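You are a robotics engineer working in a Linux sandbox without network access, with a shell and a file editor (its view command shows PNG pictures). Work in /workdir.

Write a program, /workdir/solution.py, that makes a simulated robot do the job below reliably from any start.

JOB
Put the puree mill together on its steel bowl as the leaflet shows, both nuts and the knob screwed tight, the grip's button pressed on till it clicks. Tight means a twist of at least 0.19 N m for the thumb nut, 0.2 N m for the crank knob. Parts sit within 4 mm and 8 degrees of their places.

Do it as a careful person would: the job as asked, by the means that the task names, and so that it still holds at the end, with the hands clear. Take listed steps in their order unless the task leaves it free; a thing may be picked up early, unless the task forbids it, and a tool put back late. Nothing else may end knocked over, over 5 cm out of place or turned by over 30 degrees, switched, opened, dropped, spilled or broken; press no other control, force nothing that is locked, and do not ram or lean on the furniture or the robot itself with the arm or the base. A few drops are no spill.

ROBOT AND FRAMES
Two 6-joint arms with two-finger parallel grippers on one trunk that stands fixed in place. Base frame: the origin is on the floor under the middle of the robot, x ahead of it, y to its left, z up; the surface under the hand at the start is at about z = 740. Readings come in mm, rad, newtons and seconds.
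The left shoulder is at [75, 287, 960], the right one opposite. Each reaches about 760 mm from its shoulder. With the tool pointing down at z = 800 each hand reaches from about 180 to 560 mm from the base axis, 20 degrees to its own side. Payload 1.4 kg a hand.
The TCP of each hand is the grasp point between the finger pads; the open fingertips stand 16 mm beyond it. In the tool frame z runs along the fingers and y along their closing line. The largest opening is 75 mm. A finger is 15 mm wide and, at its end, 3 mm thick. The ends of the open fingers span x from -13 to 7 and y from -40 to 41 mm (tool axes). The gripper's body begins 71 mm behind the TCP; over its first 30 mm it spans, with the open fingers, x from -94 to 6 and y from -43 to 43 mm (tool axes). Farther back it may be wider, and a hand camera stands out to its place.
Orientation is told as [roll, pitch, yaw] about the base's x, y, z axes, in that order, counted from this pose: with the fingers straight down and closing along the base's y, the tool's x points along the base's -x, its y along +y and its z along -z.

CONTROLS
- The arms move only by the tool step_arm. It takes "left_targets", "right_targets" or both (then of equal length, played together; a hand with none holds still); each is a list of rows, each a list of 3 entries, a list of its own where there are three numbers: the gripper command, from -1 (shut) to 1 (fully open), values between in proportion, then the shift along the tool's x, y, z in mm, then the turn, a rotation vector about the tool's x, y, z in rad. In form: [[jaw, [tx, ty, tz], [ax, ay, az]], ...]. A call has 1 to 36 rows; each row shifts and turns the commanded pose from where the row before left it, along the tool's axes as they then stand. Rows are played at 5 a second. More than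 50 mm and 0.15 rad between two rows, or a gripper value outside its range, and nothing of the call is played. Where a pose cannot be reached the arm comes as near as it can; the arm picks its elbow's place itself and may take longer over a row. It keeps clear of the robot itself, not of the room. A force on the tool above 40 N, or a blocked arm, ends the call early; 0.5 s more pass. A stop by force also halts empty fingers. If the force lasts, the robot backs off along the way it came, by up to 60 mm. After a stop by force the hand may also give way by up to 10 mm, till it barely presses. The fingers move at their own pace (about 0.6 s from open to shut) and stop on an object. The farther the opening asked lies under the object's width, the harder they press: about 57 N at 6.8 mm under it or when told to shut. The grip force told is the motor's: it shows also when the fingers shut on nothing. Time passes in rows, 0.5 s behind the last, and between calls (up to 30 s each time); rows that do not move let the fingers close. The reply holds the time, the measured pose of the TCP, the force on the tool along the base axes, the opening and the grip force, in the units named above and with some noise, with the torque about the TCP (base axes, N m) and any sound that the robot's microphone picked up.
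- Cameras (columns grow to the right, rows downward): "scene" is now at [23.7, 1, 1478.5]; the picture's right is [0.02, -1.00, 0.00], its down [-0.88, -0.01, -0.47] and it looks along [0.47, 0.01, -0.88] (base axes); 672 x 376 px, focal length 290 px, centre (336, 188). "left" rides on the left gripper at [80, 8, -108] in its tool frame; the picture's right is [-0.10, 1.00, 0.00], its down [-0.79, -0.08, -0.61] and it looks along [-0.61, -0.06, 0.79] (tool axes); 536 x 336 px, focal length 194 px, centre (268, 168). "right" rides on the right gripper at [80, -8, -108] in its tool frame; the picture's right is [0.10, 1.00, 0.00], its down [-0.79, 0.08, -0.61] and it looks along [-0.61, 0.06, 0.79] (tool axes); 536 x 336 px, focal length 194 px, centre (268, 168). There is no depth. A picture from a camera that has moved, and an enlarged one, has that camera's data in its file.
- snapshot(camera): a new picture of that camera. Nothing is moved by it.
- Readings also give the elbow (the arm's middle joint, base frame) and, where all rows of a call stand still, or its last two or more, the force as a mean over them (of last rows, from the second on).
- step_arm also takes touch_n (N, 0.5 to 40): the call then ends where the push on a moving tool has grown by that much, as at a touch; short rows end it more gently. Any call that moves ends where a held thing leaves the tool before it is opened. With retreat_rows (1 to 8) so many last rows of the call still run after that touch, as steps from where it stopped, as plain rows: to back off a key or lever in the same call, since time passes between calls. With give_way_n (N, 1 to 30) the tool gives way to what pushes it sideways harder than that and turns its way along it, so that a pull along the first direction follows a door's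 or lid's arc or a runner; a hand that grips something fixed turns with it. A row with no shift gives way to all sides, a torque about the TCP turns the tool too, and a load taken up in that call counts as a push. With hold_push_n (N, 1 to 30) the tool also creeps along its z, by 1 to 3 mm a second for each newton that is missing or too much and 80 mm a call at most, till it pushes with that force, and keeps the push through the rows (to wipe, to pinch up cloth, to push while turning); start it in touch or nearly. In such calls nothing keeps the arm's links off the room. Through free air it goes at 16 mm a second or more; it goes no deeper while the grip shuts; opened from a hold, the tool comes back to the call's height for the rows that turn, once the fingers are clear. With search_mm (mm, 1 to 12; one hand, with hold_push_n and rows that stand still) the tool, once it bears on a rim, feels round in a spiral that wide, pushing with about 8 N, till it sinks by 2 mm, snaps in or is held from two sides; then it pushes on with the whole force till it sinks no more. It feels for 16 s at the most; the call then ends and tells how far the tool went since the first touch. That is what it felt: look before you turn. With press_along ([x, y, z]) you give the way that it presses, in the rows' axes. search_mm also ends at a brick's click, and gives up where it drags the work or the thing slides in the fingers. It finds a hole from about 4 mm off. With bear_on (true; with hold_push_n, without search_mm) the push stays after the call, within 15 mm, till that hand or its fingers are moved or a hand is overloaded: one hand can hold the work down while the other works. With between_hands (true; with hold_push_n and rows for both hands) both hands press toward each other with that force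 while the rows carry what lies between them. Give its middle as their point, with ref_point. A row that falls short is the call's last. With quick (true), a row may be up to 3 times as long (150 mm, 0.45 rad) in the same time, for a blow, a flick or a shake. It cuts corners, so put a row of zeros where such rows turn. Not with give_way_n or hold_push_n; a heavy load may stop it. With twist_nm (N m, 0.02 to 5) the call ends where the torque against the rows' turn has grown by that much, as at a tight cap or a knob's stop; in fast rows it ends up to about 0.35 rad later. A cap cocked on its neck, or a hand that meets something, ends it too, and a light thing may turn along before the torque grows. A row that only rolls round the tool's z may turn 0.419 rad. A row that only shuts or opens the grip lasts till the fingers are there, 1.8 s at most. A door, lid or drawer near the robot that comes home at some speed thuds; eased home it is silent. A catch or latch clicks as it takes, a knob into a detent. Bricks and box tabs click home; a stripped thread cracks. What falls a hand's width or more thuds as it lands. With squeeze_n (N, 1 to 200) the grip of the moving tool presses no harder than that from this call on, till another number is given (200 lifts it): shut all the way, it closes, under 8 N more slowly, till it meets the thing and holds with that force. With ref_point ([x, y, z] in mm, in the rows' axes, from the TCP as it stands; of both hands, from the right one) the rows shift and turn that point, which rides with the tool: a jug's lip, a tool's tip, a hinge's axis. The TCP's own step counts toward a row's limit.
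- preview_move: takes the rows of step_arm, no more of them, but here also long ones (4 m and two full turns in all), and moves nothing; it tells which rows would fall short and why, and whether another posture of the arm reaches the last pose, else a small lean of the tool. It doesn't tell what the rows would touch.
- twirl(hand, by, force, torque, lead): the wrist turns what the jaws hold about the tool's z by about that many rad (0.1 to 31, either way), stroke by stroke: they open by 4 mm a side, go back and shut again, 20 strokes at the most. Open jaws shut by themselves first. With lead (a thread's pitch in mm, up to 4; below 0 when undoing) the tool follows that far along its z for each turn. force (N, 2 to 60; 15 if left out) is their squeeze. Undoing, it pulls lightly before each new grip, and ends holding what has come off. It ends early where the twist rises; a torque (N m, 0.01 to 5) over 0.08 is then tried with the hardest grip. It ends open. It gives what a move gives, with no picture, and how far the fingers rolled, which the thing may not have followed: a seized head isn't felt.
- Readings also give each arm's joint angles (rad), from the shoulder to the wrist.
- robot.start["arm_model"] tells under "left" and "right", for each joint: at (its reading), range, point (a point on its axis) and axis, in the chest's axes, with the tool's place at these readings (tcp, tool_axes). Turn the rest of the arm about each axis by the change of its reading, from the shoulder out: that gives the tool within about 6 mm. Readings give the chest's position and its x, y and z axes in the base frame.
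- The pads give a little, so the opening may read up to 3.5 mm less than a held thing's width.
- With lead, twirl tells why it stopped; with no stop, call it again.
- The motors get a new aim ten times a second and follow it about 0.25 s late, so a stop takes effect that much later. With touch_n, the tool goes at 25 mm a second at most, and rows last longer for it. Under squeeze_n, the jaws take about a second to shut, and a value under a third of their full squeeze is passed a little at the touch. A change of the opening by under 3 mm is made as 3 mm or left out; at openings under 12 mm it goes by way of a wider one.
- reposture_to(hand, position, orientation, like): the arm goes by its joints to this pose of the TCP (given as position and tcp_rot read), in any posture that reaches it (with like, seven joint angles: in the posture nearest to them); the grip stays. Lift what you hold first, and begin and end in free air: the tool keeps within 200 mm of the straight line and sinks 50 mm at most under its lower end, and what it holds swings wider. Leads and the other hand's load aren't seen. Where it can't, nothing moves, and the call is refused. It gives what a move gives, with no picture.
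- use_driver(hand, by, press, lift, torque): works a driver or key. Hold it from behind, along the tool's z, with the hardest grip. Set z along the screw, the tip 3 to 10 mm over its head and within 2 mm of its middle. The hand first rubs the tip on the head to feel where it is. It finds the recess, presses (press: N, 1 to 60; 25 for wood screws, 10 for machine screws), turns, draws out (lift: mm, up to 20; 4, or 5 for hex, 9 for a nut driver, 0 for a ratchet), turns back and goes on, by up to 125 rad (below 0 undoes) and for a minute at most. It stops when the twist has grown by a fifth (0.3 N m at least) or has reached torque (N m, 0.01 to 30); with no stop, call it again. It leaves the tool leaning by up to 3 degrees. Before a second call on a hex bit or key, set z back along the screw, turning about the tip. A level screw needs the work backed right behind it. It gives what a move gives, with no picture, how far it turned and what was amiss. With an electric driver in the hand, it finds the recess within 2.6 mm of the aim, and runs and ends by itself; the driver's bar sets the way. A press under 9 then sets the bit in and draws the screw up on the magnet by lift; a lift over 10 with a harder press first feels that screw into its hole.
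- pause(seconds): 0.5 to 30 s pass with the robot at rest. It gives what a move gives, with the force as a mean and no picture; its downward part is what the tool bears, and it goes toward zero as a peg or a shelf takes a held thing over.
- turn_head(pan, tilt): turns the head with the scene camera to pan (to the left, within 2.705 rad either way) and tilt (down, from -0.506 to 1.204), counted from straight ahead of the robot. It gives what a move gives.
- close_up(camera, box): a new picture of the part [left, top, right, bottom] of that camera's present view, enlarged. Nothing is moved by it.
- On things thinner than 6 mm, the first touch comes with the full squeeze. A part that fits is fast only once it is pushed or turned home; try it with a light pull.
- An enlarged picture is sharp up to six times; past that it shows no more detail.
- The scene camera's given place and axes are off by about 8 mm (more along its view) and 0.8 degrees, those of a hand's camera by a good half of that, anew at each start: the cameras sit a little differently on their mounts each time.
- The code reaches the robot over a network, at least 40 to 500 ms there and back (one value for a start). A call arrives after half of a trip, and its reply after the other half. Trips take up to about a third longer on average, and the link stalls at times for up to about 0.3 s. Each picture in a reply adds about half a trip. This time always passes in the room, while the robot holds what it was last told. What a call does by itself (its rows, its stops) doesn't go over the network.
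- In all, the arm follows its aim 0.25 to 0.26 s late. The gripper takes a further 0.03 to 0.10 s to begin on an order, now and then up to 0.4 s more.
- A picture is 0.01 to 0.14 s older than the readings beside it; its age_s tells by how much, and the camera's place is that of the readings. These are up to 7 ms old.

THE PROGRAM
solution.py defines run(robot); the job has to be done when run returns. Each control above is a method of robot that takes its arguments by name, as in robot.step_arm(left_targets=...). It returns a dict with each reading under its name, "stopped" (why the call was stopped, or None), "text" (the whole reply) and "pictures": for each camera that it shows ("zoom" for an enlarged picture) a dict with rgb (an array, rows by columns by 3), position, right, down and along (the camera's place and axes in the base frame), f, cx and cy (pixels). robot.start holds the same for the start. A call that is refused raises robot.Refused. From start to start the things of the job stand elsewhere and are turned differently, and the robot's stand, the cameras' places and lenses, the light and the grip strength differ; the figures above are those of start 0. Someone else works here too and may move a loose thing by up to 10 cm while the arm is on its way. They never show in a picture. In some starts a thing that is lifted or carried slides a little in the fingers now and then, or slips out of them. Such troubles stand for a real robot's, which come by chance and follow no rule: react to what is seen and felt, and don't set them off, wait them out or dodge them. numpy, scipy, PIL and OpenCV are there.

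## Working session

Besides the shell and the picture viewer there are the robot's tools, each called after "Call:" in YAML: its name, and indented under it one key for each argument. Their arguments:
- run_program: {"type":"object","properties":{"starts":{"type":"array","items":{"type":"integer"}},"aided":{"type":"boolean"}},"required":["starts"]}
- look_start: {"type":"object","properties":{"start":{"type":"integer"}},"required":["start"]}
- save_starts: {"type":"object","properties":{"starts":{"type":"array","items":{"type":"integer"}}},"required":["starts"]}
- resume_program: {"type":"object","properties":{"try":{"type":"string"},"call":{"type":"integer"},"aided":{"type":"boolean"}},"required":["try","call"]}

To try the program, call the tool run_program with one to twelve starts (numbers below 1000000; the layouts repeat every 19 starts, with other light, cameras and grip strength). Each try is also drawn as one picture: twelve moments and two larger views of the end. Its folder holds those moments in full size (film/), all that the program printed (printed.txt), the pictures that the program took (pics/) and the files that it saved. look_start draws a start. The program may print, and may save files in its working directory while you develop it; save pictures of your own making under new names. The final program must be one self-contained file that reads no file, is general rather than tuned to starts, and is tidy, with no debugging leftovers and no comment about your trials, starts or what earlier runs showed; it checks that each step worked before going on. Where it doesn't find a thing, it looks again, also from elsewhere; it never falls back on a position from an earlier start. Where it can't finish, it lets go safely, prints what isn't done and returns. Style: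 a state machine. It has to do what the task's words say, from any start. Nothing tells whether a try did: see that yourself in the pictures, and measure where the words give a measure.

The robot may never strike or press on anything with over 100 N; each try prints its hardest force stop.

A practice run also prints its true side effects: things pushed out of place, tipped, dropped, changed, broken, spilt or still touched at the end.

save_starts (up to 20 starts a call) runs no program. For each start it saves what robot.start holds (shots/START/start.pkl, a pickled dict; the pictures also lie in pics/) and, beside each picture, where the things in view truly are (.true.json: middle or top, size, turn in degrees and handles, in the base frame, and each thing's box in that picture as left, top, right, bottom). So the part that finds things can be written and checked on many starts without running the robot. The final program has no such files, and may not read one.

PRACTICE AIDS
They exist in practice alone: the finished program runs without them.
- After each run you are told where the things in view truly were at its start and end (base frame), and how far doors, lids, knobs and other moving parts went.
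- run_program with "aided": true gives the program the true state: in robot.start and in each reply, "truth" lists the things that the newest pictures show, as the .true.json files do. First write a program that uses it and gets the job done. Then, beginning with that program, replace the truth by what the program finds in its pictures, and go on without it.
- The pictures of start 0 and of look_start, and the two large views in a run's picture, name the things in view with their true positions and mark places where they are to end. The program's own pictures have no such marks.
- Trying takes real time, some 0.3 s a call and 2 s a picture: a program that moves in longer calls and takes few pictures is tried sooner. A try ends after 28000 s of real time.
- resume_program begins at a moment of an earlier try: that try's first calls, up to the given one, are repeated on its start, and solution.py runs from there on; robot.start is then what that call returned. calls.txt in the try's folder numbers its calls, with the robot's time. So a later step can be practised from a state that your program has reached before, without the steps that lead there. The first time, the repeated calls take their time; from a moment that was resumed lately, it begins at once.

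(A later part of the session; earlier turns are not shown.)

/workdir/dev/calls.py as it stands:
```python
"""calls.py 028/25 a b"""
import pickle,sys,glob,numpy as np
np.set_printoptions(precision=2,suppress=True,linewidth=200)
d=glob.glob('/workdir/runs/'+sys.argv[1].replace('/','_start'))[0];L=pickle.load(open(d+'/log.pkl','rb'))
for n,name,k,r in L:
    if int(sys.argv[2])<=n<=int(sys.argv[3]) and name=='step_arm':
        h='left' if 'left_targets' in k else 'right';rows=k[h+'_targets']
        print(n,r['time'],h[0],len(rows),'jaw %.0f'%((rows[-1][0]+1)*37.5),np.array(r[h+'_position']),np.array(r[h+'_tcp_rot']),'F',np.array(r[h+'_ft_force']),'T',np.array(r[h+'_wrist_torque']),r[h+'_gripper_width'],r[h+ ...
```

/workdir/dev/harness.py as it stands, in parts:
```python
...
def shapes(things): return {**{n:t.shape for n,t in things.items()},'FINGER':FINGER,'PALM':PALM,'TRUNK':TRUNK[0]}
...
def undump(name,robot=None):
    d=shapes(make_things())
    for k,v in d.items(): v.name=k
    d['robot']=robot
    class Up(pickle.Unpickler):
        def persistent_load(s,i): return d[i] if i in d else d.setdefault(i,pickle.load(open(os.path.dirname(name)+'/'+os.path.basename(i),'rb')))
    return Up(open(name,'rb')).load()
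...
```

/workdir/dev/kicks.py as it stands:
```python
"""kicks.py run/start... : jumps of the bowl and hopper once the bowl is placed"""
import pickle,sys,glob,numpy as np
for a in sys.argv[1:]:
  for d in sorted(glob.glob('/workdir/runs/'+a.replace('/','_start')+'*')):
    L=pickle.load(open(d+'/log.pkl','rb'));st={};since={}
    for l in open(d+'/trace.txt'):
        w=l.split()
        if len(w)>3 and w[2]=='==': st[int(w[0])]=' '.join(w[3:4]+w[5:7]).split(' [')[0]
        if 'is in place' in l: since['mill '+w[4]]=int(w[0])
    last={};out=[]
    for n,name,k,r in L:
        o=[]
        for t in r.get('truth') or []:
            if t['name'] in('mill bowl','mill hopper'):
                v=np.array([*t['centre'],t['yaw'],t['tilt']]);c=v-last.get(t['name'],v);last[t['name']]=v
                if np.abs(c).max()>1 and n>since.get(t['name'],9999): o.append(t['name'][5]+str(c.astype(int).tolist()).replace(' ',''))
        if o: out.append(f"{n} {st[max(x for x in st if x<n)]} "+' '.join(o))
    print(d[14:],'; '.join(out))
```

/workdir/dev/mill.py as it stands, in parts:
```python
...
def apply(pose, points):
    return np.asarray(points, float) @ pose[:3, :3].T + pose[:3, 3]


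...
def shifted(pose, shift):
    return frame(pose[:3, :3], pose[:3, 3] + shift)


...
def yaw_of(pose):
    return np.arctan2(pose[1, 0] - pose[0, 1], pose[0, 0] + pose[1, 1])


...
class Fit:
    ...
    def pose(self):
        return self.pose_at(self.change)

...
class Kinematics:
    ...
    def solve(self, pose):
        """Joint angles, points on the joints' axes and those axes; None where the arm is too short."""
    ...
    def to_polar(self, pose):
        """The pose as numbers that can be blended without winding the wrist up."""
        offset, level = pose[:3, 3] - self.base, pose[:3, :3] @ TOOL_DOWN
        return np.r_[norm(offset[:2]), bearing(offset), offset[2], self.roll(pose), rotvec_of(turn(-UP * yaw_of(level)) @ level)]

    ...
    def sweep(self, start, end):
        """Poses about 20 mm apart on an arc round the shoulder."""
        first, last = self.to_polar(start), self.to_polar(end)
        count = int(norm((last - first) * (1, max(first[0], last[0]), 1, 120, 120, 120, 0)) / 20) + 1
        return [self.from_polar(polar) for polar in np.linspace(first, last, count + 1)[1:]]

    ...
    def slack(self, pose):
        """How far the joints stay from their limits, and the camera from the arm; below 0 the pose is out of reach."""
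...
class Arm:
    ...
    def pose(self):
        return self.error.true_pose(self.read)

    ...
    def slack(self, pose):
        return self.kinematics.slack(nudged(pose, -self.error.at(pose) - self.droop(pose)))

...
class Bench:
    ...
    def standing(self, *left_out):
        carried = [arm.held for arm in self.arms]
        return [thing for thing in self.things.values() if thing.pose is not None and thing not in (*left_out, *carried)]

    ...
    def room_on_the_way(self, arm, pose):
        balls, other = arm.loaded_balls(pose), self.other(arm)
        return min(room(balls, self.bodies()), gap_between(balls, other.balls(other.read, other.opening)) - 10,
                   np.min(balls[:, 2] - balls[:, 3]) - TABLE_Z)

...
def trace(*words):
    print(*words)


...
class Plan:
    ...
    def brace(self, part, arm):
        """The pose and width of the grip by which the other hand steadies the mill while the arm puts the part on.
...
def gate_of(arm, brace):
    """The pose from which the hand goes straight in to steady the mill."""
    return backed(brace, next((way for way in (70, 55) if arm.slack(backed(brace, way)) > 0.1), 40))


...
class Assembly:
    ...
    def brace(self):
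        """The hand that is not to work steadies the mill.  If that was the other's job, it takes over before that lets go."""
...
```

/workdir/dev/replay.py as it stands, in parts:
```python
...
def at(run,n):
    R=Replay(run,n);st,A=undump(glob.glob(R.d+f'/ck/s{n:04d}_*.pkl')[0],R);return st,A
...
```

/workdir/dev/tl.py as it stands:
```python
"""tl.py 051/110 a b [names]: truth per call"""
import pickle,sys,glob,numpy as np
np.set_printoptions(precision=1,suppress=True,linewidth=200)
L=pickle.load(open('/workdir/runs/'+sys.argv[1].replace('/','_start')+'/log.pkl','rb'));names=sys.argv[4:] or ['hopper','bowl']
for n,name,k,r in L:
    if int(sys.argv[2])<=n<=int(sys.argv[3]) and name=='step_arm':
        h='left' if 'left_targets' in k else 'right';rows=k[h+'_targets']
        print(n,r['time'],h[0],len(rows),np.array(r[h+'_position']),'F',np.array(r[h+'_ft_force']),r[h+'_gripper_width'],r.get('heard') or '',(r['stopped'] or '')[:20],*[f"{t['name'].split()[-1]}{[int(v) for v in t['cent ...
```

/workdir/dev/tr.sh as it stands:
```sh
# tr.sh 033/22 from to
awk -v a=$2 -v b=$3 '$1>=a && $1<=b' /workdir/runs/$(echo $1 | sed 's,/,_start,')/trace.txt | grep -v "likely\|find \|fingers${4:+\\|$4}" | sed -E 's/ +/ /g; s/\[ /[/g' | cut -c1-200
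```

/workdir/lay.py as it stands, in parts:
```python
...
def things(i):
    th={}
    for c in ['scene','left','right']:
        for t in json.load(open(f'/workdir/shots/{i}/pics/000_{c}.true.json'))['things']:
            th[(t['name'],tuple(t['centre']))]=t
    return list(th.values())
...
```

```bash
cd /workdir/dev; cat k2.py k3.py seg.py xp.py; ls old old/*; python3 kicks.py 048/ 049/ 051/ | cut -c1-900
```

```text
from mock import *
A=make(25);b=A.bench;P=Plan(b);L,R=b.arms
for t in b.things.values():
    if t.name!='leaflet': t.pose=None
T=b.things
for off in (28,18,10):
  Plan.bar_yaw=staticmethod(lambda spot:np.pi/2+off*DEG*(-1 if spot[1]>0 else 1))
  for st in ((360,-50),(335,-65),(330,-20),(370,-80),(320,-90)):
    P.station=upright(*st);o=[]
    for n in ('left nut','right nut','knob'):
        p=T[n];h=b.other(*P.fitters(p));br,w=P.brace(p)
        o.append((round(min(h.slack(x) for x in (br,backed(br,40))),2),round(min(room(h.balls(x,w),[]) for x in (br,backed(br,40)))),round(np.ptp(P.stroke(p)),1)))
    seat=P.seat(T['button']);az=bearing(seat[:3,3]-L.kinematics.base)
    print(off,st,*[str(tuple(map(float,x))) for x in o],[round(float(L.slack(pinch(seat[:3,3]+25*UP,az,l*DEG))),2) for l in (0,12,24)])
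from mock import *
A=make(31);b=A.bench
_r=Bench.route
def route(b,arm,goal):
    r=_r(b,arm,goal)
    if r is None:
        k=arm.kinematics;print(arm.side,arm.held and arm.held.name,k.to_polar(arm.pose),k.to_polar(goal),arm.slack(arm.pose),arm.slack(goal),b.room_on_the_way(arm,arm.pose),b.room_on_the_way(arm,goal))
        print([(round(arm.slack(shifted(p,u*UP)),2),round(b.room_on_the_way(arm,shifted(p,u*UP)))) for p in (arm.pose,goal) for u in range(0,140,30)])
    return r
Bench.route=route;Assembly.MOST_SETBACKS=0;Assembly.fetch=lambda s:State.END
A.run(State.CHOOSE);print(out)
from lib import *
st=pickle.load(open('/workdir/shots/0/start.pkl','rb'));b=Bench(types.SimpleNamespace(start=st))
out=[]
for d in sorted(glob.glob('/workdir/runs/04[28]_*')):
    L=pickle.load(open(d+'/log.pkl','rb'));best={}
    for n,name,k,r in L:
        if name!='step_arm' or 'left_position' not in r or 'right_position' not in r: continue
        for a in b.arms: a.reply=r
        for a in b.arms:
            o=b.other(a);H=o.balls(o.read,o.reading('gripper_width'));F=a.kinematics.balls(a.read)
            g=np.array([gap_between(F[i:i+1],H) for i in range(len(F))]);key='meet the other' in r['text']
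            if len(g)>1 and g[:5].min()<best.get(key,(1e9,))[0]: best[key]=(g[:5].min(),n,a.side,g.round())
    for k,v in best.items(): print(d[-3:],k,*v[1:])
from harness import *
def begin(robot,run,call):
    rec=Rec(robot,call);f=open('trace.txt','w',buffering=1)
    mill.trace=lambda *a:print(f'{rec.n} {rec.t:.0f}',*a,file=f)
    st,A=undump(glob.glob(f'/workdir/runs/{run}/ck/s{call:04d}_*.pkl')[0],rec)
    for a in A.bench.arms: a.__dict__.setdefault('brace',None)
    return A
def state(A,*names):
    T=A.robot.truth;return {n:tuple(int(v) for v in(*T[n][0]['centre'],T[n][0]['yaw'],T[n][0]['tilt'])) for n in names}
class Teller:
    def __init__(s,A,*names): s.A,s.names=A,names;s.last=state(A,*names);print(s.last)
    def __call__(s,tag,arm=None):
        now=state(s.A,*s.names);d={n:tuple(int(x) for x in np.subtract(now[n],s.last[n])) for n in now};s.last=now
        print(tag,*([] if arm is None else [np.round(arm.reading('ft_force')).astype(int)]),*[f'{n}{v}'.replace(' ','') for n,v in d.items() if max(map(abs,v))>1],end='; ')
old/dims.py
old/exp.py
old/exp2.py
old/found20.pkl
old/found21.pkl
old/found22.pkl
old/found23.pkl
old/found24.pkl
old/found25.pkl
old/found26.pkl
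old/found27.pkl
old/found28.pkl
old/found29.pkl
old/found30.pkl
old/found31.pkl
old/found32.pkl
old/found33.pkl
old/found34.pkl
old/found35.pkl
old/found36.pkl
old/found37.pkl
old/found38.pkl
old/hist.py
old/mock.py
old/reg0.py
old/reg1.py
old/reg2.py
old/sv.py
old/t1.py
old/t10.py
old/t11.py
old/t12.py
old/t13.py
old/t14.py
old/t15.py
old/t16.py
old/t17.py
old/t18.py
old/t19.py
old/t2.py
old/t20.py
old/t21.py
old/t3.py
old/t4.py
old/t5.py
old/t6.py
old/t7.py
old/t8.py
old/t9.py
old/tp20.pkl
old/tp21.pkl
old/tp22.pkl
old/tp23.pkl
old/tp24.pkl
old/tp25.pkl
old/tp26.pkl
old/tp27.pkl
old/tp28.pkl
old/tp29.pkl
old/tp30.pkl
old/tp31.pkl
old/tp32.pkl
old/tp33.pkl
old/tp34.pkl
old/tp35.pkl
old/tp36.pkl
old/tp37.pkl
old/tp38.pkl
old/wall.py

old:
dims.py
exp.py
exp2.py
found20.pkl
found21.pkl
found22.pkl
found23.pkl
found24.pkl
found25.pkl
found26.pkl
found27.pkl
found28.pkl
found29.pkl
found30.pkl
found31.pkl
found32.pkl
found33.pkl
found34.pkl
found35.pkl
found36.pkl
found37.pkl
found38.pkl
hist.py
mock.py
reg0.py
reg1.py
reg2.py
src_before_tilt
sv.py
t1.py
t10.py
t11.py
t12.py
t13.py
t14.py
t15.py
t16.py
t17.py
t18.py
t19.py
t2.py
t20.py
t21.py
t3.py
t4.py
t5.py
t6.py
t7.py
t8.py
t9.py
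tp20.pkl
tp21.pkl
tp22.pkl
tp23.pkl
tp24.pkl
tp25.pkl
tp26.pkl
tp27.pkl
tp28.pkl
tp29.pkl
tp30.pkl
tp31.pkl
tp32.pkl
tp33.pkl
tp34.pkl
tp35.pkl
tp36.pkl
tp37.pkl
tp38.pkl
wall.py

old/src_before_tilt:
10_geometry.py
20_table.py
30_shapes.py
35_parts.py
40_fit.py
45_census.py
50_arm.py
60_bench.py
70_plan.py
80_skills.py
90_machine.py
048_start100 196 INSERT paddle b[-2,18,0,-3,0] h[-2,17,0,-23,0]; 358 BRACE left nut b[-4,-5,0,0,0] h[-5,-4,4,0,2]; 430 SCREW left nut h[-1,-1,-2,0,-2]
048_start102 
048_start103 184 INSERT hopper b[-3,25,0,4,0]
048_start104 362 INSERT spring h[2,-1,0,-3,0]; 438 INSERT bar b[-6,-1,0,-6,0] h[-6,-1,8,0,12]
048_start96 218 INSERT paddle h[-1,-1,0,2,0]; 342 BRACE left nut b[0,-3,0,1,0] h[0,-2,4,0,2]; 417 SCREW left nut h[0,-1,-3,0,-3]; 451 BRACE right nut b[-5,6,0,0,0] h[-4,6,3,1,2]; 523 SCREW right nut h[-1,1,-2,0,-2]; 588 BRACE knob b[-5,8,0,0,0] h[-4,7,3,1,2]; 835 BRACE button b[-1,-2,0,0,0] h[0,-3,2,-1,2]; 851 PRESS button h[0,-1,-2,0,-2]
048_start97 
048_start98 371 BRACE left nut b[0,-4,0,0,0] h[-1,-2,3,0,2]; 442 SCREW left nut h[1,-2,-3,0,-2]; 477 BRACE right nut b[-4,5,0,0,0] h[-3,6,4,1,2]; 551 SCREW right nut h[0,1,-3,0,-3]; 622 BRACE knob b[-5,6,0,0,0] h[-3,6,3,1,2]; 920 BRACE button b[-1,-3,0,0,0] h[0,-2,2,-1,2]; 936 PRESS button h[0,-1,-2,0,-2]
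048_start99 252 INSERT paddle b[2,3,0,4,0] h[0,3,0,-1,0]; 350 INSERT bar b[-7,-10,0,-5,0] h[-6,-9,0,-4,0]; 353 INSERT bar b[-8,-2,0,-3,0] h[-6,-2,0,-6,0]; 355 INSERT bar b[-2,3,0,-2,0] h[-3,3,0,-2,0]; 404 BRACE left nut b[0,-2,0,0,0] h[-2,-2,8,0,1]; 407 INSERT left nut h[0,-1,-2,0,1]; 425 INSERT left nut h[0,-1,-4,0,-4]; 439 BRACE left nut b[-1,-3,0,0,0] h[-1,-3,6,1,2]; 456 INSERT left nut h[0,-1,-4,0,-3]; 470 BRACE left nut b[-1,-3,0,0,0] h[0,-3,6,-1,2]; 541 SCREW left nut h[0,-2,-4,0,-3]; 572 BRACE right nut b[-4,5,0,0,0] h[-4,6,4,1,2]; 642 SCREW right nut h[-1,0,-3,0,-2]; 712 BRACE knob b[-3,7,0,0,0] h[-2,6,2,1,2]; 1009 BRACE button b[-1,-4,0,0,0] h[-1,-3,3,-1,3]; 1023 PRESS button h[0,-2,-3,0,-3]
049_start105 
049_start106 309 BRACE paddle h[0,2,10,1,1]; 315 BRACE paddle h[0,0,-4,0,0]; 330 RELEASE paddle h[1,1,-4,0,-1]; 359 BRACE spring b[0,2,0,0,0] h[0,1,5,-1,2]; 372 RELEASE spring h[0,1,-3,0,-3]; 405 BRACE collar b[-4,-6,0,0,0] h[-4,-6,5,0,2]; 418 RELEASE collar b[2,2,4,1,3] h[4,5,1,0,1]; 419 RELEASE collar b[-1,-3,-4,-1,-3] h[-4,-7,-4,0,-4]; 449 BRACE bar b[-5,-7,0,0,0] h[-5,-7,5,-1,2]; 452 INSERT bar h[0,0,-2,0,1]; 460 RELEASE bar b[2,5,1,-2,1] h[5,8,1,1,1]; 461 RELEASE bar h[-4,-4,-4,0,-4]; 493 BRACE left nut b[-4,-6,0,0,0] h[-3,-6,4,-1,2]; 569 RELEASE left nut b[2,1,3,1,3] h[4,2,0,1,0]; 570 RELEASE left nut b[-1,-1,-3,0,-3] h[-5,-4,-3,1,-3]; 604 BRACE right nut h[1,2,3,0,2]; 677 RELEASE right nut b[0,2,0,0,0] h[2,4,0,0,-1]; 678 RELEASE right nut h[0,0,-2,0,-1]; 744 BRACE knob b[-4,-6,0,-1,0] h[-4,-7,3,-2,2]; 919 RELEASE knob b[4,3,2,-1,2] h[5,5,0,3,0]; 920 RELEASE knob b[-1,-1,-2,0,-2] h
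049_start107 243 BRACE paddle b[-2,4,0,-1,0] h[-2,4,8,1,1]; 246 RECOVER h[0,0,-8,0,-1]; 284 BRACE paddle b[-1,3,0,0,0] h[-3,2,9,-1,1]; 287 RECOVER h[1,-1,-9,1,-1]; 323 BRACE paddle b[-3,5,0,0,0] h[-3,6,7,1,2]; 326 BRACE paddle h[0,0,-2,0,0]; 339 RELEASE paddle b[1,-1,3,0,3] h[3,-6,-2,-1,1]; 340 RELEASE paddle b[-1,1,-3,0,-3] h[-3,7,-3,0,-3]; 372 BRACE spring b[-5,7,0,0,0] h[-5,6,4,0,2]; 384 RELEASE spring b[2,-3,4,0,4] h[5,-6,1,0,1]; 385 RELEASE spring b[-1,3,-4,0,-4] h[-6,8,-4,0,-4]; 419 BRACE collar b[-1,-3,0,0,0] h[0,-4,3,0,2]; 433 RELEASE collar b[1,-5,0,0,0] h[2,-8,10,0,0]; 434 RELEASE collar h[-1,4,-12,-1,-2]; 466 BRACE bar b[0,-3,0,0,0] h[0,-3,4,0,3]; 469 RECOVER h[0,-1,-4,0,-3]; 507 BRACE bar b[0,-2,0,0,0] h[0,-1,5,1,2]; 534 RELEASE bar h[0,-2,-3,0,-3]; 569 BRACE left nut b[0,-2,0,0,0] h[0,-1,5,0,1]; 653 RELEASE left nut h[0,-2,-3,0,-3]; 689 BRACE right nut b[-4,5,0,0,0] h[-3,6,4
049_start108 190 RELEASE disc h[0,0,0,-5,0]; 219 BRACE paddle b[-1,2,0,0,0] h[-1,4,7,0,1]; 238 RELEASE paddle h[1,-2,-2,5,0]; 239 RELEASE paddle h[-1,1,-2,0,-2]; 271 BRACE spring b[-4,6,0,0,0] h[-3,6,4,1,2]; 282 RELEASE spring b[-5,-8,0,-5,0] h[-2,-9,1,-2,1]; 283 RELEASE spring h[-2,2,-4,0,-4]; 314 BRACE collar b[-3,6,0,0,0] h[-4,4,4,0,2]; 327 RELEASE collar b[1,-1,2,-1,1] h[3,-4,1,1,2]; 328 RELEASE collar b[-1,1,-2,0,-1] h[-3,5,-4,0,-4]; 365 BRACE bar b[0,-3,0,1,0] h[-1,-4,4,0,2]; 387 RELEASE bar b[2,-5,0,1,0] h[5,-4,4,1,0]; 388 RELEASE bar h[-1,-1,-7,1,-3]; 421 BRACE left nut b[0,-2,0,0,0] h[0,-2,6,0,1]; 495 RELEASE left nut h[2,1,0,0,0]; 496 RELEASE left nut h[-1,-2,-4,0,-3]; 531 BRACE right nut b[-4,6,0,0,0] h[-3,5,5,0,2]; 602 RELEASE right nut b[1,1,1,-2,1] h[5,-1,1,-2,0]; 603 RELEASE right nut h[-5,4,-4,-2,-3]; 675 BRACE knob b[-3,6,0,1,0] h[-1,5,2,2,2]; 854 RELEASE knob b[2,-3,2,1
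051_start102 
051_start110 257 ALIGN paddle h[1,0,2,1,2]; 283 BRACE spring b[-1,-3,0,0,0] h[0,-3,5,0,-1]; 299 ALIGN spring h[0,2,-2,0,2]; 330 BRACE collar b[-2,1,0,0,0] h[-2,1,4,0,-1]; 370 BRACE bar h[0,-2,4,0,0]; 392 ALIGN bar h[0,0,-2,1,0]; 469 RECOVER h[0,-1,-3,0,-3]; 493 BRACE left nut b[0,-3,0,1,0] h[0,-1,4,0,2]; 571 SCREW left nut h[0,-1,-2,1,-1]; 643 BRACE right nut h[-1,1,3,0,-1]; 662 RECOVER h[0,0,-2,0,-2]; 688 BRACE right nut b[-1,2,0,0,0] h[-1,0,2,1,2]; 699 RECOVER h[0,1,-2,0,-2]; 716 BRACE right nut h[-1,1,2,1,2]; 810 BRACE crank h[0,-2,4,0,-2]; 850 BRACE knob h[-1,0,4,0,-2]; 851 BRACE knob h[0,2,-3,1,1]; 854 FETCH knob 3.6 h[-1,0,-2,0,0]; 866 ALIGN knob h[0,-1,2,0,1]; 1153 CHECK knob h[0,-1,2,0,2]; 1157 RECOVER h[1,2,-3,0,-3]; 1178 BRACE grip h[-2,-1,2,-1,2]; 1193 RECOVER b[-34,3,9,5,20] h[-94,-3,27,-280,73]; 1280 BRACE grip h[0,0,0,360,0]
051_start112 161 BRACE disc h[-1,0,12,0,1]; 175 ALIGN disc h[0,0,-8,0,1]; 228 BRACE spring b[-2,-1,0,0,0] h[-2,-1,4,0,-2]; 270 BRACE collar h[1,2,4,0,1]; 288 ALIGN collar h[-2,-1,-4,0,0]; 314 BRACE bar b[-2,-1,0,0,0] h[-2,-1,3,0,-2]; 361 CHECK bar h[1,2,2,-1,2]; 377 RECOVER h[-1,-1,-3,0,-3]; 393 BRACE left nut b[-2,-2,0,0,0] h[-1,-2,3,0,2]; 409 RECOVER h[-1,-1,-3,0,-2]; 434 BRACE left nut b[-3,-5,0,-1,0] h[-2,-3,3,-1,3]; 451 RECOVER h[0,-1,-3,1,-3]; 476 BRACE left nut b[-3,-3,0,0,0] h[-2,-3,3,-1,2]; 492 RECOVER h[-1,-1,-3,1,-3]; 515 BRACE left nut b[-2,-4,0,0,0] h[-1,-2,3,-1,3]; 532 RECOVER h[0,-1,-3,0,-3]; 555 BRACE left nut b[-2,-3,0,0,0] h[-2,-2,3,0,2]; 566 RECOVER h[0,-1,-3,0,-2]; 599 BRACE left nut b[-2,-3,0,-1,0] h[-2,-2,3,-1,2]; 609 RECOVER h[0,-1,-3,0,-2]; 625 BRACE left nut b[-2,-2,0,0,0] h[-1,-2,3,-1,2]; 642 RECOVER h[0,0,-3,0,-2]; 666 BRACE left nut b[-2,-4,0,0,0] h[-2,-3,3,-1
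051_start113 182 BRACE disc h[0,1,7,0,2]; 196 ALIGN disc h[-1,-1,-4,1,0]; 248 BRACE spring b[0,-2,0,0,0] h[1,-2,3,0,-1]; 452 BRACE right nut b[-2,1,0,0,0] h[-1,1,4,0,-1]; 465 FETCH right nut h[0,1,-2,0,0]; 484 BRACE right nut b[-2,2,0,-1,0] h[-2,1,2,1,2]; 658 BRACE crank h[0,-2,2,0,-1]; 662 FETCH crank 3.7 h[0,0,-2,1,1]; 697 BRACE knob b[-2,0,0,0,0] h[-2,1,4,0,-2]; 701 FETCH knob 3.6 b[-1,2,0,0,0] h[-1,1,-3,0,1]; 886 BRACE grip h[1,-1,3,1,0]; 887 BRACE grip h[-1,0,-2,0,-1]; 900 ALIGN grip h[0,1,2,0,2]; 924 RECOVER h[0,-2,-3,-1,-3]; 940 BRACE button h[0,0,2,2,1]; 976 LAND button h[0,-1,-2,0,-1]
```

```bash
cd /workdir/dev; for x in "051/112 373 378" "051/112 563 566" "051/112 606 609" "051/113 463 466" "051/110 696 699"; do python3 tl.py $x nut | cut -c1-190; echo; done; python3 tl.py 051/102 137 141 bowl; grep -B3 "left the tool" ../runs/048_*/trace.txt | grep "grips\|left the" | cut -c1-140; python3 calls.py 051/112 376 376 >/dev/null; grep "^376 \|^375 " ../runs/051_start112/calls.txt | cut -c1-400
```

```text
373 839.7 l 19 [315.6 422.8 761.1] F [-0.2 -0.6  0.7] 41.8   nut[429, -343, 747] y81 t0 nut[313, 428, 747] y-158 t0
375 841.9 l 1 [315.2 423.5 760.9] F [0.4 0.8 0.3] 24.5   nut[429, -343, 747] y81 t0 nut[313, 428, 747] y-158 t0
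376 844.4 l 5 [315.2 423.3 782.9] F [ 1.2 -0.6  0. ] 0.0  stopped in row 5 (le nut[429, -343, 747] y81 t0 nut[306, 428, 747] y31 t0
377 845.5 r 1 [290.1 -90.6 864.1] F [ 2.7  1.1 -0.6] 50.4   nut[429, -343, 747] y81 t0 nut[306, 428, 747] y31 t0
378 847.5 r 6 [ 271.5 -142.   906.7] F [-1.   1.4 -1.6] 50.4   nut[429, -343, 747] y81 t0 nut[306, 428, 747] y31 t0

563 1268.1 l 1 [435.8 302.4 760.3] F [ 2.3 -1.   0.6] 24.5   nut[429, -343, 747] y81 t0 nut[438, 302, 747] y47 t0
564 1269.9 l 5 [433.9 303.  780.1] F [-0.5  0.  -0.3] 24.5   nut[429, -343, 747] y81 t0 nut[436, 302, 767] y47 t0
565 1272.1 l 28 [432.9 289.5 913. ] F [-0.4 -0.2 -1.3] 0.0  stopped in row 4 (le nut[429, -343, 747] y81 t0 nut[628, 408, 750] y99 t35
566 1273.2 r 1 [ 277.4 -106.8  865.3] F [-0.5  0.2 -0.3] 50.4   nut[429, -343, 747] y81 t0 nut[627, 397, 747] y109 t0

606 1365.1 l 1 [441.1 298.4 760.4] F [-0.5  0.7  0.2] 24.8   nut[429, -343, 747] y81 t0 nut[440, 301, 747] y110 t0
607 1366.9 l 5 [438.2 298.5 780.9] F [ 1.6  0.9 -1.4] 24.8   nut[429, -343, 747] y81 t0 nut[438, 300, 767] y110 t0
608 1369.1 l 28 [432.7 247.3 915.5] F [1.1 0.  0.7] 0.0 thud stopped in row 6 (le nut[429, -343, 747] y81 t0 nut[383, 346, 751] y176 t36
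609 1370.2 r 1 [ 273.5 -110.7  861.7] F [ 1.  -0.1  0.2] 50.4   nut[429, -343, 747] y81 t0 nut[389, 346, 747] y178 t0

464 925.0 r 1 [ 363.5 -315.8  759.1] F [ 1.1 -1.  -0.1] 24.9   nut[363, -316, 747] y-60 t0 nut[312, 51, 883] y61 t1
465 927.1 r 5 [ 361.4 -316.5  780.9] F [-0.4  0.3  0.9] 0.0  stopped in row 5 (ri nut[366, -321, 747] y-87 t0 nut[311, 52, 881] y61 t1
466 928.1 l 1 [307.7  53.9 869.4] F [ 1.1 -0.7 -1.1] 49.6   nut[366, -321, 747] y-87 t0 nut[311, 52, 879] y61 t0

696 1352.0 r 1 [ 432.  -269.4  760.5] F [0.6 0.3 0.4] 24.4   nut[312, 2, 884] y-99 t2 nut[432, -271, 747] y148 t0
697 1353.6 r 5 [ 429.9 -269.4  781. ] F [ 5.5  0.6 -3.6] 24.4   nut[312, 2, 884] y-99 t2 nut[430, -271, 767] y148 t0
698 1355.6 r 25 [ 426.9 -259.3  914.4] F [0.4 0.6 0.4] 0.0  stopped in row 5 (ri nut[312, 2, 884] y-99 t2 nut[433, -270, 747] y143 t0
699 1356.6 l 1 [303.1   6.5 877.4] F [-0.7  1.  -0.2] 49.6   nut[311, 4, 879] y-99 t0 nut[433, -270, 747] y143 t0

137 353.7 r 1 [471.2 -70.  799.7] F [1.5 1.5 0.6] 5.2   bowl[484, -14, 778] y168 t1
138 355.9 r 7 [469.8 -71.3 816.3] F [11.6  6.4 -6.1] 5.2   bowl[482, -16, 791] y168 t1
139 358.6 r 27 [392.8 -31.2 882.1] F [-0.9 -0.5 -0.6] 0.0  stopped in row 8 (ri bowl[432, -39, 778] y-169 t1
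140 364.9 l 27 [112.  533.2 998.7] F [-0.6 -4.9 -4.5] 75.1   bowl[432, -40, 777] y-169 t0
141 370.3 r 22 [ 109.8 -541.9  999.1] F [ 0.3  3.4 -2.7] 0.0   bowl[432, -40, 777] y-169 t0
../runs/048_start104/trace.txt-142 338 grips right True 5.5 4.7 52.0
../runs/048_start104/trace.txt:144 343 ## Setback: the right arm stopped: stopped in row 5 (right hand): the held thing left the tool; the c
../runs/048_start104/trace.txt-264 655 grips right True 12 11.2 52.6
../runs/048_start104/trace.txt:266 659 ## Setback: the right arm stopped: stopped in row 5 (right hand): the held thing left the tool; the c
375 841.9 s step_arm
376 844.4 s step_arm
```

```bash
cd /workdir; cat src/45_census.py; sed -n 1,146p src/20_table.py | grep -n "def \|class "
```

```text
# ---------------------------------------------------------------- finding things on the table

class Overview:
    """What one camera shows on the table, from a wide picture and enlarged tiles of it."""

    CELL = 2

    def __init__(self, wide, tiles):
        self.wide, self.tiles, self.eye = wide, tiles, wide.pose[:3, 3]
        rgb, covered = wide.from_above(TableMap.CORNER, TableMap.SHAPE)
        for tile in tiles:
            sharp, inside = tile.from_above(TableMap.CORNER, TableMap.SHAPE)
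            rgb[inside] = sharp[inside]
        logs = log_colours(rgb)[::self.CELL, ::self.CELL]
        self.green = covered[::self.CELL, ::self.CELL] & (greenness(logs) > 0.07) & (logs[..., 1] > logs[..., 0])
        patches = ndimage.label(ndimage.binary_opening(ndimage.median_filter(self.green, 3), iterations=3))[0]
        bare = patches == 1 + np.argmax(np.bincount(patches.ravel(), minlength=2)[1:])
        self.top = np.zeros(bare.shape, np.uint8)
        if bare.any():
            cv2.fillConvexPoly(self.top, cv2.convexHull(cv2.findNonZero(bare.astype(np.uint8))), 1)
        self.colours = self.sort_colours(logs, bare)
        self.unexplained = cv2.erode(self.top, np.ones((11, 11), np.uint8))
        self.bodies = []

    @staticmethod
    def sort_colours(logs, bare):
        """A mask for each colour, judged against the table's own colour nearby."""
        sums = np.dstack([logs, np.ones(bare.shape, np.float32)]) * bare[..., None]
        sums = cv2.blur(sums, (91, 91)) + 0.05 * cv2.blur(sums, (401, 401))
        table = sums[..., :3] / (sums[..., 3:] + 1e-9)
        light = (logs - table).mean(axis=2)
        warm, yellow = -np.moveaxis(np.diff(logs - table), 2, 0)
        neutral = (warm - yellow > 0.13) & (warm < 0.3) & (yellow < 0)
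        return {"white": neutral & (light > 0.1), "steel": neutral & (light > -0.6), "black": neutral & (light < -0.5),
                "red": (warm > 0.7) & (yellow < 0.4), "brass": (warm > 0.2) & (yellow > 0.5),
                "wood": (np.abs(warm - 0.42) < 0.15) & (np.abs(yellow - 0.23) < 0.15)}

    def outline(self, points):
        """The polygon of cells, as columns and rows, that a body with these points hides."""
        drop = np.maximum(self.eye[2] - points[:, 2:], 30)
        spots = self.eye + (points - self.eye) * (self.eye[2] - TABLE_Z) / drop
        return cv2.convexHull(np.round((spots[:, :2] - TableMap.CORNER)[:, ::-1] / self.CELL).astype(np.int32))[:, 0]

    def account_for(self, shape, pose):
        self.bodies.append((shape, pose))
        outline = self.outline(apply(pose, shape.points))
        cv2.polylines(cv2.fillConvexPoly(self.unexplained, outline, 0), [outline], True, 0, 2)

    def hides(self, part, pose):
        others = [body for body in self.bodies if norm(body[1][:3, 3] - pose[:3, 3]) > 15]
        return in_sight(part.points(pose), self.eye, others, 2).mean() < 0.8

    def match_outline(self, part, pose, evidence, box, area):
        """Shifts the pose to where the part's outline covers most evidence in the box; returns score and pose."""
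        outline = self.outline(apply(pose, part.face))
        low = outline.min(axis=0) - 4
        size = (outline.max(axis=0) + 5 - low)[::-1]
        inside = cv2.fillConvexPoly(np.zeros(size, np.float32), outline - low, 1)
        band = cv2.dilate(inside, None, iterations=4) - cv2.dilate(inside, None)
        first = np.maximum([span.start for span in box] - size // 2, 0)
        last = [span.stop for span in box] + size // 2
        scores = cv2.filter2D(evidence[first[0]:last[0], first[1]:last[1]], -1,
                              inside / area - 0.5 * band / band.sum(), borderType=cv2.BORDER_CONSTANT)
        cells = first + np.unravel_index(scores.argmax(), scores.shape) - low[::-1] - size // 2
        scale = self.CELL * (1 - part.face[:, 2].min() / (self.eye[2] - TABLE_Z))
        return scores.max(), shifted(pose, np.r_[scale * cells, 0])

    def likely_poses(self, part, z):
        """Where the part may stand, going by its colour and outline; the likeliest first."""
        own = self.colours[part.colour] & (self.unexplained > 0)
        evidence = np.pad(own.astype(np.float32) - self.green, (0, 150))
        found = []
        for box in ndimage.find_objects(ndimage.label(ndimage.binary_closing(own, iterations=2))[0]):
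            pose = upright(*(TableMap.CORNER + [self.CELL * (span.start + span.stop) / 2 for span in box]), z)
            area = cv2.contourArea(self.outline(apply(pose, part.face))) + 20
            if own[box].sum() < 0.06 * area:
                continue
            for yaws in np.arange(0, part.period or 0.1, 15 * DEG), np.linspace(-1, 1, 7) * 9 * DEG:
                score, pose = max((self.match_outline(part, pose @ spun(yaw), evidence, box, area)
                                   for yaw in yaws), key=lambda match: match[0])
            found.append((score, pose))
        found.sort(key=lambda match: -match[0])
        poses = []
        for score, pose in found:
            if score > 0.5 * found[0][0] and all(norm(pose[:2, 3] - other[:2, 3]) > part.radius for other in poses):
                poses.append(pose)
        trace("likely", part.name, [round(float(score), 2) for score, _ in found[:4]])
        return poses[:3]

    def views_of(self, points):
        shares = [tile.shows(tile.project(points), 5).mean() for tile in self.tiles]
        if max(shares) == 1:
            return [self.tiles[np.argmax(shares)]]
        return [tile for tile, share in zip(self.tiles, shares) if share > 0.1] if sum(shares) > 0.8 else [self.wide]

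    def find(self, part, z=TABLE_Z):
        """The pose at which the part stands on the table, or None."""
        middle = frame(position=(-24 if part.name == "crank" else 0, 0, 0))
        reach = 1.5 + 0.04 * part.radius
        spread = (reach, reach, 0, 0, 0, part.period * (0.25 if part.period > np.pi else 0.03))
        fits = [Fit([(part.shape, middle)], pose @ inverse(middle), self.views_of(part.points(pose)), spread, self.bodies)
                for pose in self.likely_poses(part, z)]
        trace("find", part.name, [(round(float(fit.score), 2), fit.seen) for fit in fits])
        fits = [fit for fit in fits if part.matches(fit)]
        return max(fits, key=lambda fit: fit.score).pose @ middle if fits else None


3:class View:
6:    def __init__(self, picture, pose=None):
18:    def smooth(self):
21:    def edge_maps(self, step, border):
31:    def project(self, points, pose=None):
35:    def rays(self, pixels, pose=None):
40:    def on_level(self, pixels, z=TABLE_Z, pose=None):
45:    def shows(self, pixels, border=0):
48:    def from_above(self, corner, shape, z=TABLE_Z):
60:def edge_strength(slope, brightness):
66:def log_colours(rgb, sigma=1.0):
70:def greenness(logs):
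74:def speckle(rgb, covered):
81:    def local_mean(values, sigma):
88:class TableMap:
94:    def __init__(self, views):
103:    def matches(self, view, reach, half, spacing):
126:    def locate(self, view, reach):
```

```bash
cd /workdir/dev; cat > t2.py <<'E'
from harness import *
import re
for run in sys.argv[1:]:
    d='/workdir/runs/051_start'+run;off=None;st=''
    for l in open(d+'/trace.txt'):
        w=l.split()
        if len(w)>3 and w[2]=='==': st=w[3]
        if len(w)<4 or w[2] not in('measure','hold') or ' T[' not in l or st not in('ALIGN','CHECK'): continue
        name=w[3]+(w[4] if w[4]=='nut' else '')
        nums=lambda s:[float(v) for v in re.findall(r'-?\d+\.?\d*',s)]
        pos=np.array(nums(l.split(' T[')[0].split('[')[-1].split(']')[0]));T=nums(l.split(' T[')[1])
        p=d+f"/ck/f{int(w[0]):04d}_{'hold' if w[2]=='hold' else name}.pkl"
        f=undump(p)[0]
        H={'hopper':84,'disc':35,'paddle':96,'spring':15,'collar':6,'bar':6,'leftnut':14,'rightnut':14,'crank':54.4,'knob':14,'grip':34,'button':14,'bowl':74}[name]
        def centre(f): return apply(f.pose@f.shapes[0][1],(24.8*(name=='crank'),0,H/2))
        t=np.array([T[0],T[1],(T[2]+T[3])/2])
        if name=='hopper' and len(f.views)==1: off=centre(f)-t
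        if off is None or len(f.views)<2 or name=='hopper': continue
        g=Fit(f.shapes,f.guess,[max(f.views,key=lambda v:v.pose[2,3])],f.spread,f.others)
        np.set_printoptions(precision=1)
        print(run,st[0],w[2][0],name[:6].ljust(6),centre(f)-t-off,'%.2f'%f.score,f.seen,'|',centre(g)-t-off,'%.2f'%g.score,g.seen)
E
(python3 t2.py 113 > a.txt & python3 t2.py 110 > b.txt; wait); cat a.txt b.txt | sed -E 's/ +/ /g; s/\[ /[/g'
```

```text
113 A h disc [-0.2 -0.2 -0.1] 0.55 413 | [-0.3 -0.2 -0.3] 0.59 302
113 C m disc [0.2 -0.2 0.3] 0.81 278 | [0.2 -0.2 0.3] 0.81 278
113 A h paddle [0.5 -0.7 0.9] 0.67 828 | [0.4 -0.5 0.7] 0.65 690
113 A m disc [0.2 -0.5 0.2] 0.76 68 | [0.2 -0.5 0.2] 0.76 68
113 C m paddle [0. 0.2 0.1] 0.66 835 | [0.3 -0.3 0.7] 0.68 723
113 A h spring [0.5 -0.6 2.1] 0.52 369 | [0.9 -1.9 1. ] 0.49 259
113 A m paddle [0.3 -1.5 -0.3] 0.39 321 | [0.4 -1.4 -0.3] 0.41 320
113 C m spring [0.2 -0.1 0.1] 0.50 241 | [0.2 -0.1 0.1] 0.50 241
113 A h collar [0.6 0.1 -0.2] 0.67 437 | [1.1 0.2 0.7] 0.82 241
113 A m paddle [-0. 0.5 0.2] 0.61 635 | [0.1 0.5 0.2] 0.63 528
113 C m collar [0.1 -0.3 -0. ] 0.80 222 | [0.1 -0.3 -0. ] 0.80 222
113 A h bar [-0.5 -0.3 -0.7] 0.80 838 | [-0.3 -0.3 -0.8] 0.82 444
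113 C m bar [-0.1 0.8 0.1] 0.67 406 | [-0.1 0.8 0.3] 0.71 371
113 A h rightn [0.4 -0.5 0.4] 0.76 183 | [0.4 -0.5 0.4] 0.76 183
113 C m rightn [0.7 -0.7 1. ] 0.82 229 | [0.7 -0.7 1. ] 0.82 229
113 A h crank [-0.3 1.2 0.5] 0.71 412 | [-0.3 1. 0.3] 0.72 299
113 A m paddle [-0.7 0.4 0.2] 0.71 257 | [-0.7 0.4 0.2] 0.71 257
113 C m crank [-0.7 0.6 -0.1] 0.66 391 | [-0.7 0.9 0.3] 0.67 381
113 A h grip [-0.5 0.7 0.4] 0.63 464 | [-0.4 0.3 -0. ] 0.62 275
113 A m crank [-1.2 1.9 0.1] 0.58 299 | [-1.2 1.9 0.1] 0.56 240
113 C m grip [-0.5 0.5 0. ] 0.58 416 | [-0.5 0.9 0.6] 0.59 328
113 A h button [-0.1 -0.7 -0.3] 0.68 393 | [-0.2 0. 0.4] 0.73 194
113 A m crank [-0.9 1.2 -0.2] 0.47 174 | [-0.9 1.2 -0.2] 0.44 147
113 C m button [-0.7 -0. -0.5] 0.68 440 | [-0.7 0.8 0.5] 0.81 260
110 A h disc [-0.6 -0.2 -0.1] 0.60 465 | [-0.5 0.5 -0.4] 0.61 336
110 C m disc [0.1 0.1 0.2] 0.75 276 | [0.1 0.1 0.2] 0.75 276
110 A h paddle [0.3 1. -0.4] 0.65 783 | [-0.6 0.7 1.2] 0.73 644
110 A m disc [-0.8 0.2 0.1] 0.65 176 | [-0.8 0.2 0.1] 0.65 176
110 C m paddle [-0.1 -0.8 0.1] 0.74 856 | [-0.4 -0.8 0.2] 0.70 731
110 A h spring [0.8 -0.8 -0.2] 0.50 374 | [0.7 -2.5 -2.6] 0.39 245
110 A m paddle [-0.6 3.3 0.2] 0.37 383 | [-0.7 3.2 0.2] 0.36 291
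110 C m spring [0.1 -2.1 -1.5] 0.48 153 | [0.1 -2.1 -1.5] 0.48 153
110 A h collar [0.6 0.8 -1. ] 0.49 447 | [-0.6 0.5 0.7] 0.82 246
110 A m paddle [0.7 0.4 0.2] 0.37 554 | [0.1 0.3 0.2] 0.50 446
110 C m collar [-0.5 0.6 0.1] 0.79 220 | [-0.5 0.6 0.1] 0.79 220
110 A h bar [-0.1 -0.7 -0.8] 0.66 878 | [-0.4 -0.9 -0.4] 0.80 441
110 A h bar [-0.6 -0.2 -0.3] 0.68 782 | [-1.1 -0.4 -0.4] 0.73 443
110 C m bar [0. -0.2 -0. ] 0.67 374 | [0.1 -0.2 0.5] 0.71 362
110 A h leftnu [-0.9 -0.3 0. ] 0.78 193 | [-1.2 -0.6 0.5] 0.81 161
110 A h leftnu [-0. -0.1 -0.3] 0.69 185 | [-0.4 -0.6 0.5] 0.81 161
110 C m leftnu [-0.4 0. 0. ] 0.82 228 | [-0.4 0. 0. ] 0.82 228
110 A h rightn [0.5 0. -0.3] 0.84 167 | [0.5 0. -0.3] 0.84 167
110 A h rightn [0.3 0.4 0.6] 0.86 161 | [0.3 0.4 0.6] 0.86 161
110 C m rightn [1.1 -0. 0.2] 0.86 228 | [1.1 -0. 0.2] 0.86 228
110 C m crank [0. 0.8 -0.7] 0.65 374 | [0. 0.7 -0.9] 0.65 365
110 A h grip [-0.4 0.7 -0.1] 0.57 269 | [-0.4 0.7 -0.1] 0.57 269
110 A m crank [21.5 -4.9 0.5] 0.06 203 | [21.5 -4.9 0.5] 0.06 203
```

```bash
cd /workdir; for s in 110 112 113; do grep "measure paddle\|== ALIGN" runs/051_start$s/trace.txt | grep -B1 "measure paddle" | grep -v "^--" | sed -E 's/ +/ /g; s/\[ /[/g; s/measure paddle//' | tail -9 | cut -c1-160; done; sh dev/tr.sh 051/113 915 925 "look"
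```

```text
277 576  True [(0.74, 856)] [0.21 -0.31 -0. 0.1 0.35 -0.1 ] [332.43 -80.11 809.89] -171.3 T[338.0, -81.0] z[806.0, 909.0] yaw-172.0 tilt3
295 618 == ALIGN left spring
304 629  True [(0.37, 383), (0.33, 432)] [-1.15 3.17 0.01 -0.04 -0.01 -2.97] [330.91 -80.74 810.43] -174.2 T[336.0, -81.0] z[807.0, 909.0] yaw-172.0 tilt3
341 704 == ALIGN right collar
347 711  True [(0.37, 554), (0.36, 555)] [1.62 -0.81 -0. 0. 0. 2.62] [330.48 -78.59 810.74] -170.0 T[334.0, -77.0] z[810.0, 907.0] yaw-171.0 tilt0
822 1583 == ALIGN left crank
827 1590  True [(0.68, 189)] [-0.65 -2.15 0.05 0.01 -0.02 -0.88] [322.83 -82.74 809.74] -167.7 T[327.0, -81.0] z[807.0, 907.0] yaw-168.0 tilt2
861 1657 == ALIGN right knob
869 1668  True [(0.44, 102), (0.59, 120)] [1.18 0.8 0.01 -0.83 1.75 -57.21] [320.79 -78.89 808.89] 134.7 T[325.0, -80.0] z[806.0, 907.0] yaw-168.0 tilt2
171 407 == ALIGN right disc
198 455  True [(0.61, 764)] [-0.01 0.13 0. -0. 0. -0.05] [493.92 -276.57 740. ] 149.8 T[495.0, -275.0] z[740.0, 836.0] yaw150.0 tilt0
202 466 == ALIGN right paddle
222 502  True [(0.66, 913)] [0.13 -0.63 0.46 0.39 0.03 -0.2 ] [329.25 5.21 809.83] -19.1 T[329.0, 3.0] z[806.0, 908.0] yaw-19.0 tilt3
239 548 == ALIGN left spring
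246 558  True [(0.61, 398)] [-0.35 -0.34 0. -0.03 0.03 -2.19] [327.08 1.13 810.51] -21.5 T[327.0, 0.0] z[809.0, 908.0] yaw-20.0 tilt1
283 642 == ALIGN right collar
293 656  True [(0.58, 595)] [0.43 -0.36 -0.01 0.01 0.02 -0.59] [326.7 3.06 809.63] -23.0 T[326.0, 1.0] z[807.0, 908.0] yaw-20.0 tilt3
242 498  True [(0.66, 835)] [0.45 0.34 0.01 0.28 0.02 0.67] [346.06 -30.75 809.21] -160.6 T[343.0, -33.0] z[807.0, 907.0] yaw-161.0 tilt2
260 540 == ALIGN left spring
267 550  True [(0.39, 321), (0.4, 320)] [0.89 -1.62 0.07 0.01 -0.03 -0.76] [347.25 -36.44 810.99] -158.5 T[343.0, -34.0] z[811.0, 908.0] yaw-161.0 tilt0
290 600 == ALIGN left collar
297 611  True [(0.61, 635)] [-0.47 1.08 -0.03 0. -0. -0.06] [346.07 -36.25 809.26] -160.9 T[343.0, -35.0] z[808.0, 906.0] yaw-161.0 tilt1
669 1235 == ALIGN left crank
676 1246  True [(0.71, 257)] [-0.54 -0.14 -0.01 0.01 -0.02 -0.69] [339.96 -30.74 808.31] -159.3 T[336.0, -30.0] z[806.0, 906.0] yaw-160.0 tilt2
708 1308 == ALIGN right knob
713 1316  True [(0.08, 230), (0.24, 75)] [-0.33 1.17 0.02 0.01 -0.01 0.47] [336.17 -24.74 807.93] -157.3 T[333.0, -27.0] z[806.0, 905.0] yaw-159.0 tilt1
915 1600 measure hopper True [(0.86, 653)] [0.19 -0.3 -0.07 -0.15 0.02 -0.08] [336.69 -28.89 803.77] 112.3 T[332.0, -26.0] z[798.0, 893.0] yaw-68.0 tilt3
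915 1600 raised 7.3 [0.2 3.93 3.62]
915 1600 grips right True 30 29.7 54.4
918 1600 measure grip True [(0.58, 416)] [-0.46 -0.06 0.06 0.66 -0.13 0.02] [316.69 22. 890.76] 110.5 T[313.0, 23.0] z[890.0, 925.0] yaw-37.0 tilt3
918 1600 check grip [-0.46 -0.06 0.06] 0.7 0.0
918 1600 ## The grip is in place.
918 1600 == CHOOSE
918 1600 == BRACE left button
918 1600 grips right True 30 29.7 54.4
918 1600 == FETCH left button 1.0 [381.44 -0.04 759. -0.12 -0. -0. 0. ] [375.86 -0.82 943.92 -0.65 0.02 -0.05 0. ]
923 1612 measure button False [(0.01, 260), (0.05, 255)] [0. 0. 0. 0. 0. 0.] [441.28 286.11 740. ] -9.0 T[491.0, 244.0] z[740.0, 754.0] yaw-129.0 tilt0
923 1612 ## Setback: the button is not seen where it was.
923 1612 == RECOVER
```

```bash
cd /workdir/dev; cat > t3.py <<'E'
from replay import *
st,A=at('051/110',1156);b=A.bench;L,R=b.arms;k=R.kinematics
pose,w=A.plan.brace(b.things['grip'],L);R.opening=50;g=gate_of(R,pose)
print(st,k.to_polar(R.pose),k.to_polar(g),k.to_polar(pose),R.slack(R.pose),R.slack(g),R.slack(pose),b.room_on_the_way(R,R.pose),b.room_on_the_way(R,g))
for p in (R.pose,g): print([(round(float(R.slack(shifted(p,u*UP))),2),round(b.room_on_the_way(R,shifted(p,u*UP)))) for u in range(0,140,15)])
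print([(round(float(R.slack(p)),2),round(b.room_on_the_way(R,p))) for p in k.sweep(R.pose,g)])
print(k.limits.T,k.solve(shifted(g,40*UP))[0])
for t in b.standing(): print(t.name,t.pose[:3,3],round(yaw_of(t.pose)/DEG),end='; ')
E
python3 t3.py
```

```text
State.CHOOSE [338.4    0.7  933.83  -1.05   0.02  -0.    -0.  ] [307.55   0.3  884.9    1.52   0.01  -0.98  -0.  ] [310.77   0.41 862.7    1.41   0.01  -0.98  -0.  ] 0.3819409469236361 -0.03533062698343903 0.12501396107088358 1.311999306643827 21.76998803767488
[(0.38, 1), (0.32, 3), (0.27, 10), (0.21, 18), (0.15, 22), (0.08, 25), (0.02, 28), (-0.05, 34), (-0.12, 40), (-0.2, 40)]
[(-0.04, 22), (-0.04, 28), (-0.04, 34), (-0.04, 40), (-0.04, 40), (-0.04, 40), (-0.05, 40), (-0.11, 40), (-0.17, 40), (-0.23, 40)]
[(0.42, 5), (0.48, 5), (0.54, 3), (0.62, 0), (0.7, -2), (0.78, -1), (0.86, 5), (0.93, 10), (0.92, 9), (0.86, 10), (0.82, 13), (0.79, 11), (0.78, 5), (0.79, 2), (0.77, 0), (0.68, 2), (0.48, 7), (0.22, 15), (-0.04, 22)]
[[-2.58 -1.54  0.03 -1.54  0.03 -2.06]
 [ 3.02  2.06  3.05  1.54  3.11  2.06]] [-0.06  0.38  1.77  1.43  0.66 -2.1 ]
leaflet [819.36  37.4  740.  ] -7; hopper [319.53 -79.37 803.26] 105; bar [320.24 -81.34 869.11] 105; rest [327.73  55.32 740.  ] 90; bowl [320.89 -80.19 740.  ] 3; disc [318.95 -80.31 806.39] 105; paddle [319.91 -79.57 809.41] 136; crank [321.14 -82.48 880.96] 46; left nut [299.98   1.41 878.69] 105; right nut [ 341.91 -165.51  871.83] 105; knob [320.63 -83.22 893.  ] 136; collar [319.46 -81.42 862.4 ] 136; grip [441.92 329.43 740.  ] -9; button [396.09 299.77 740.  ] -9; spring [319.66 -83.25 846.59] 136; 
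```

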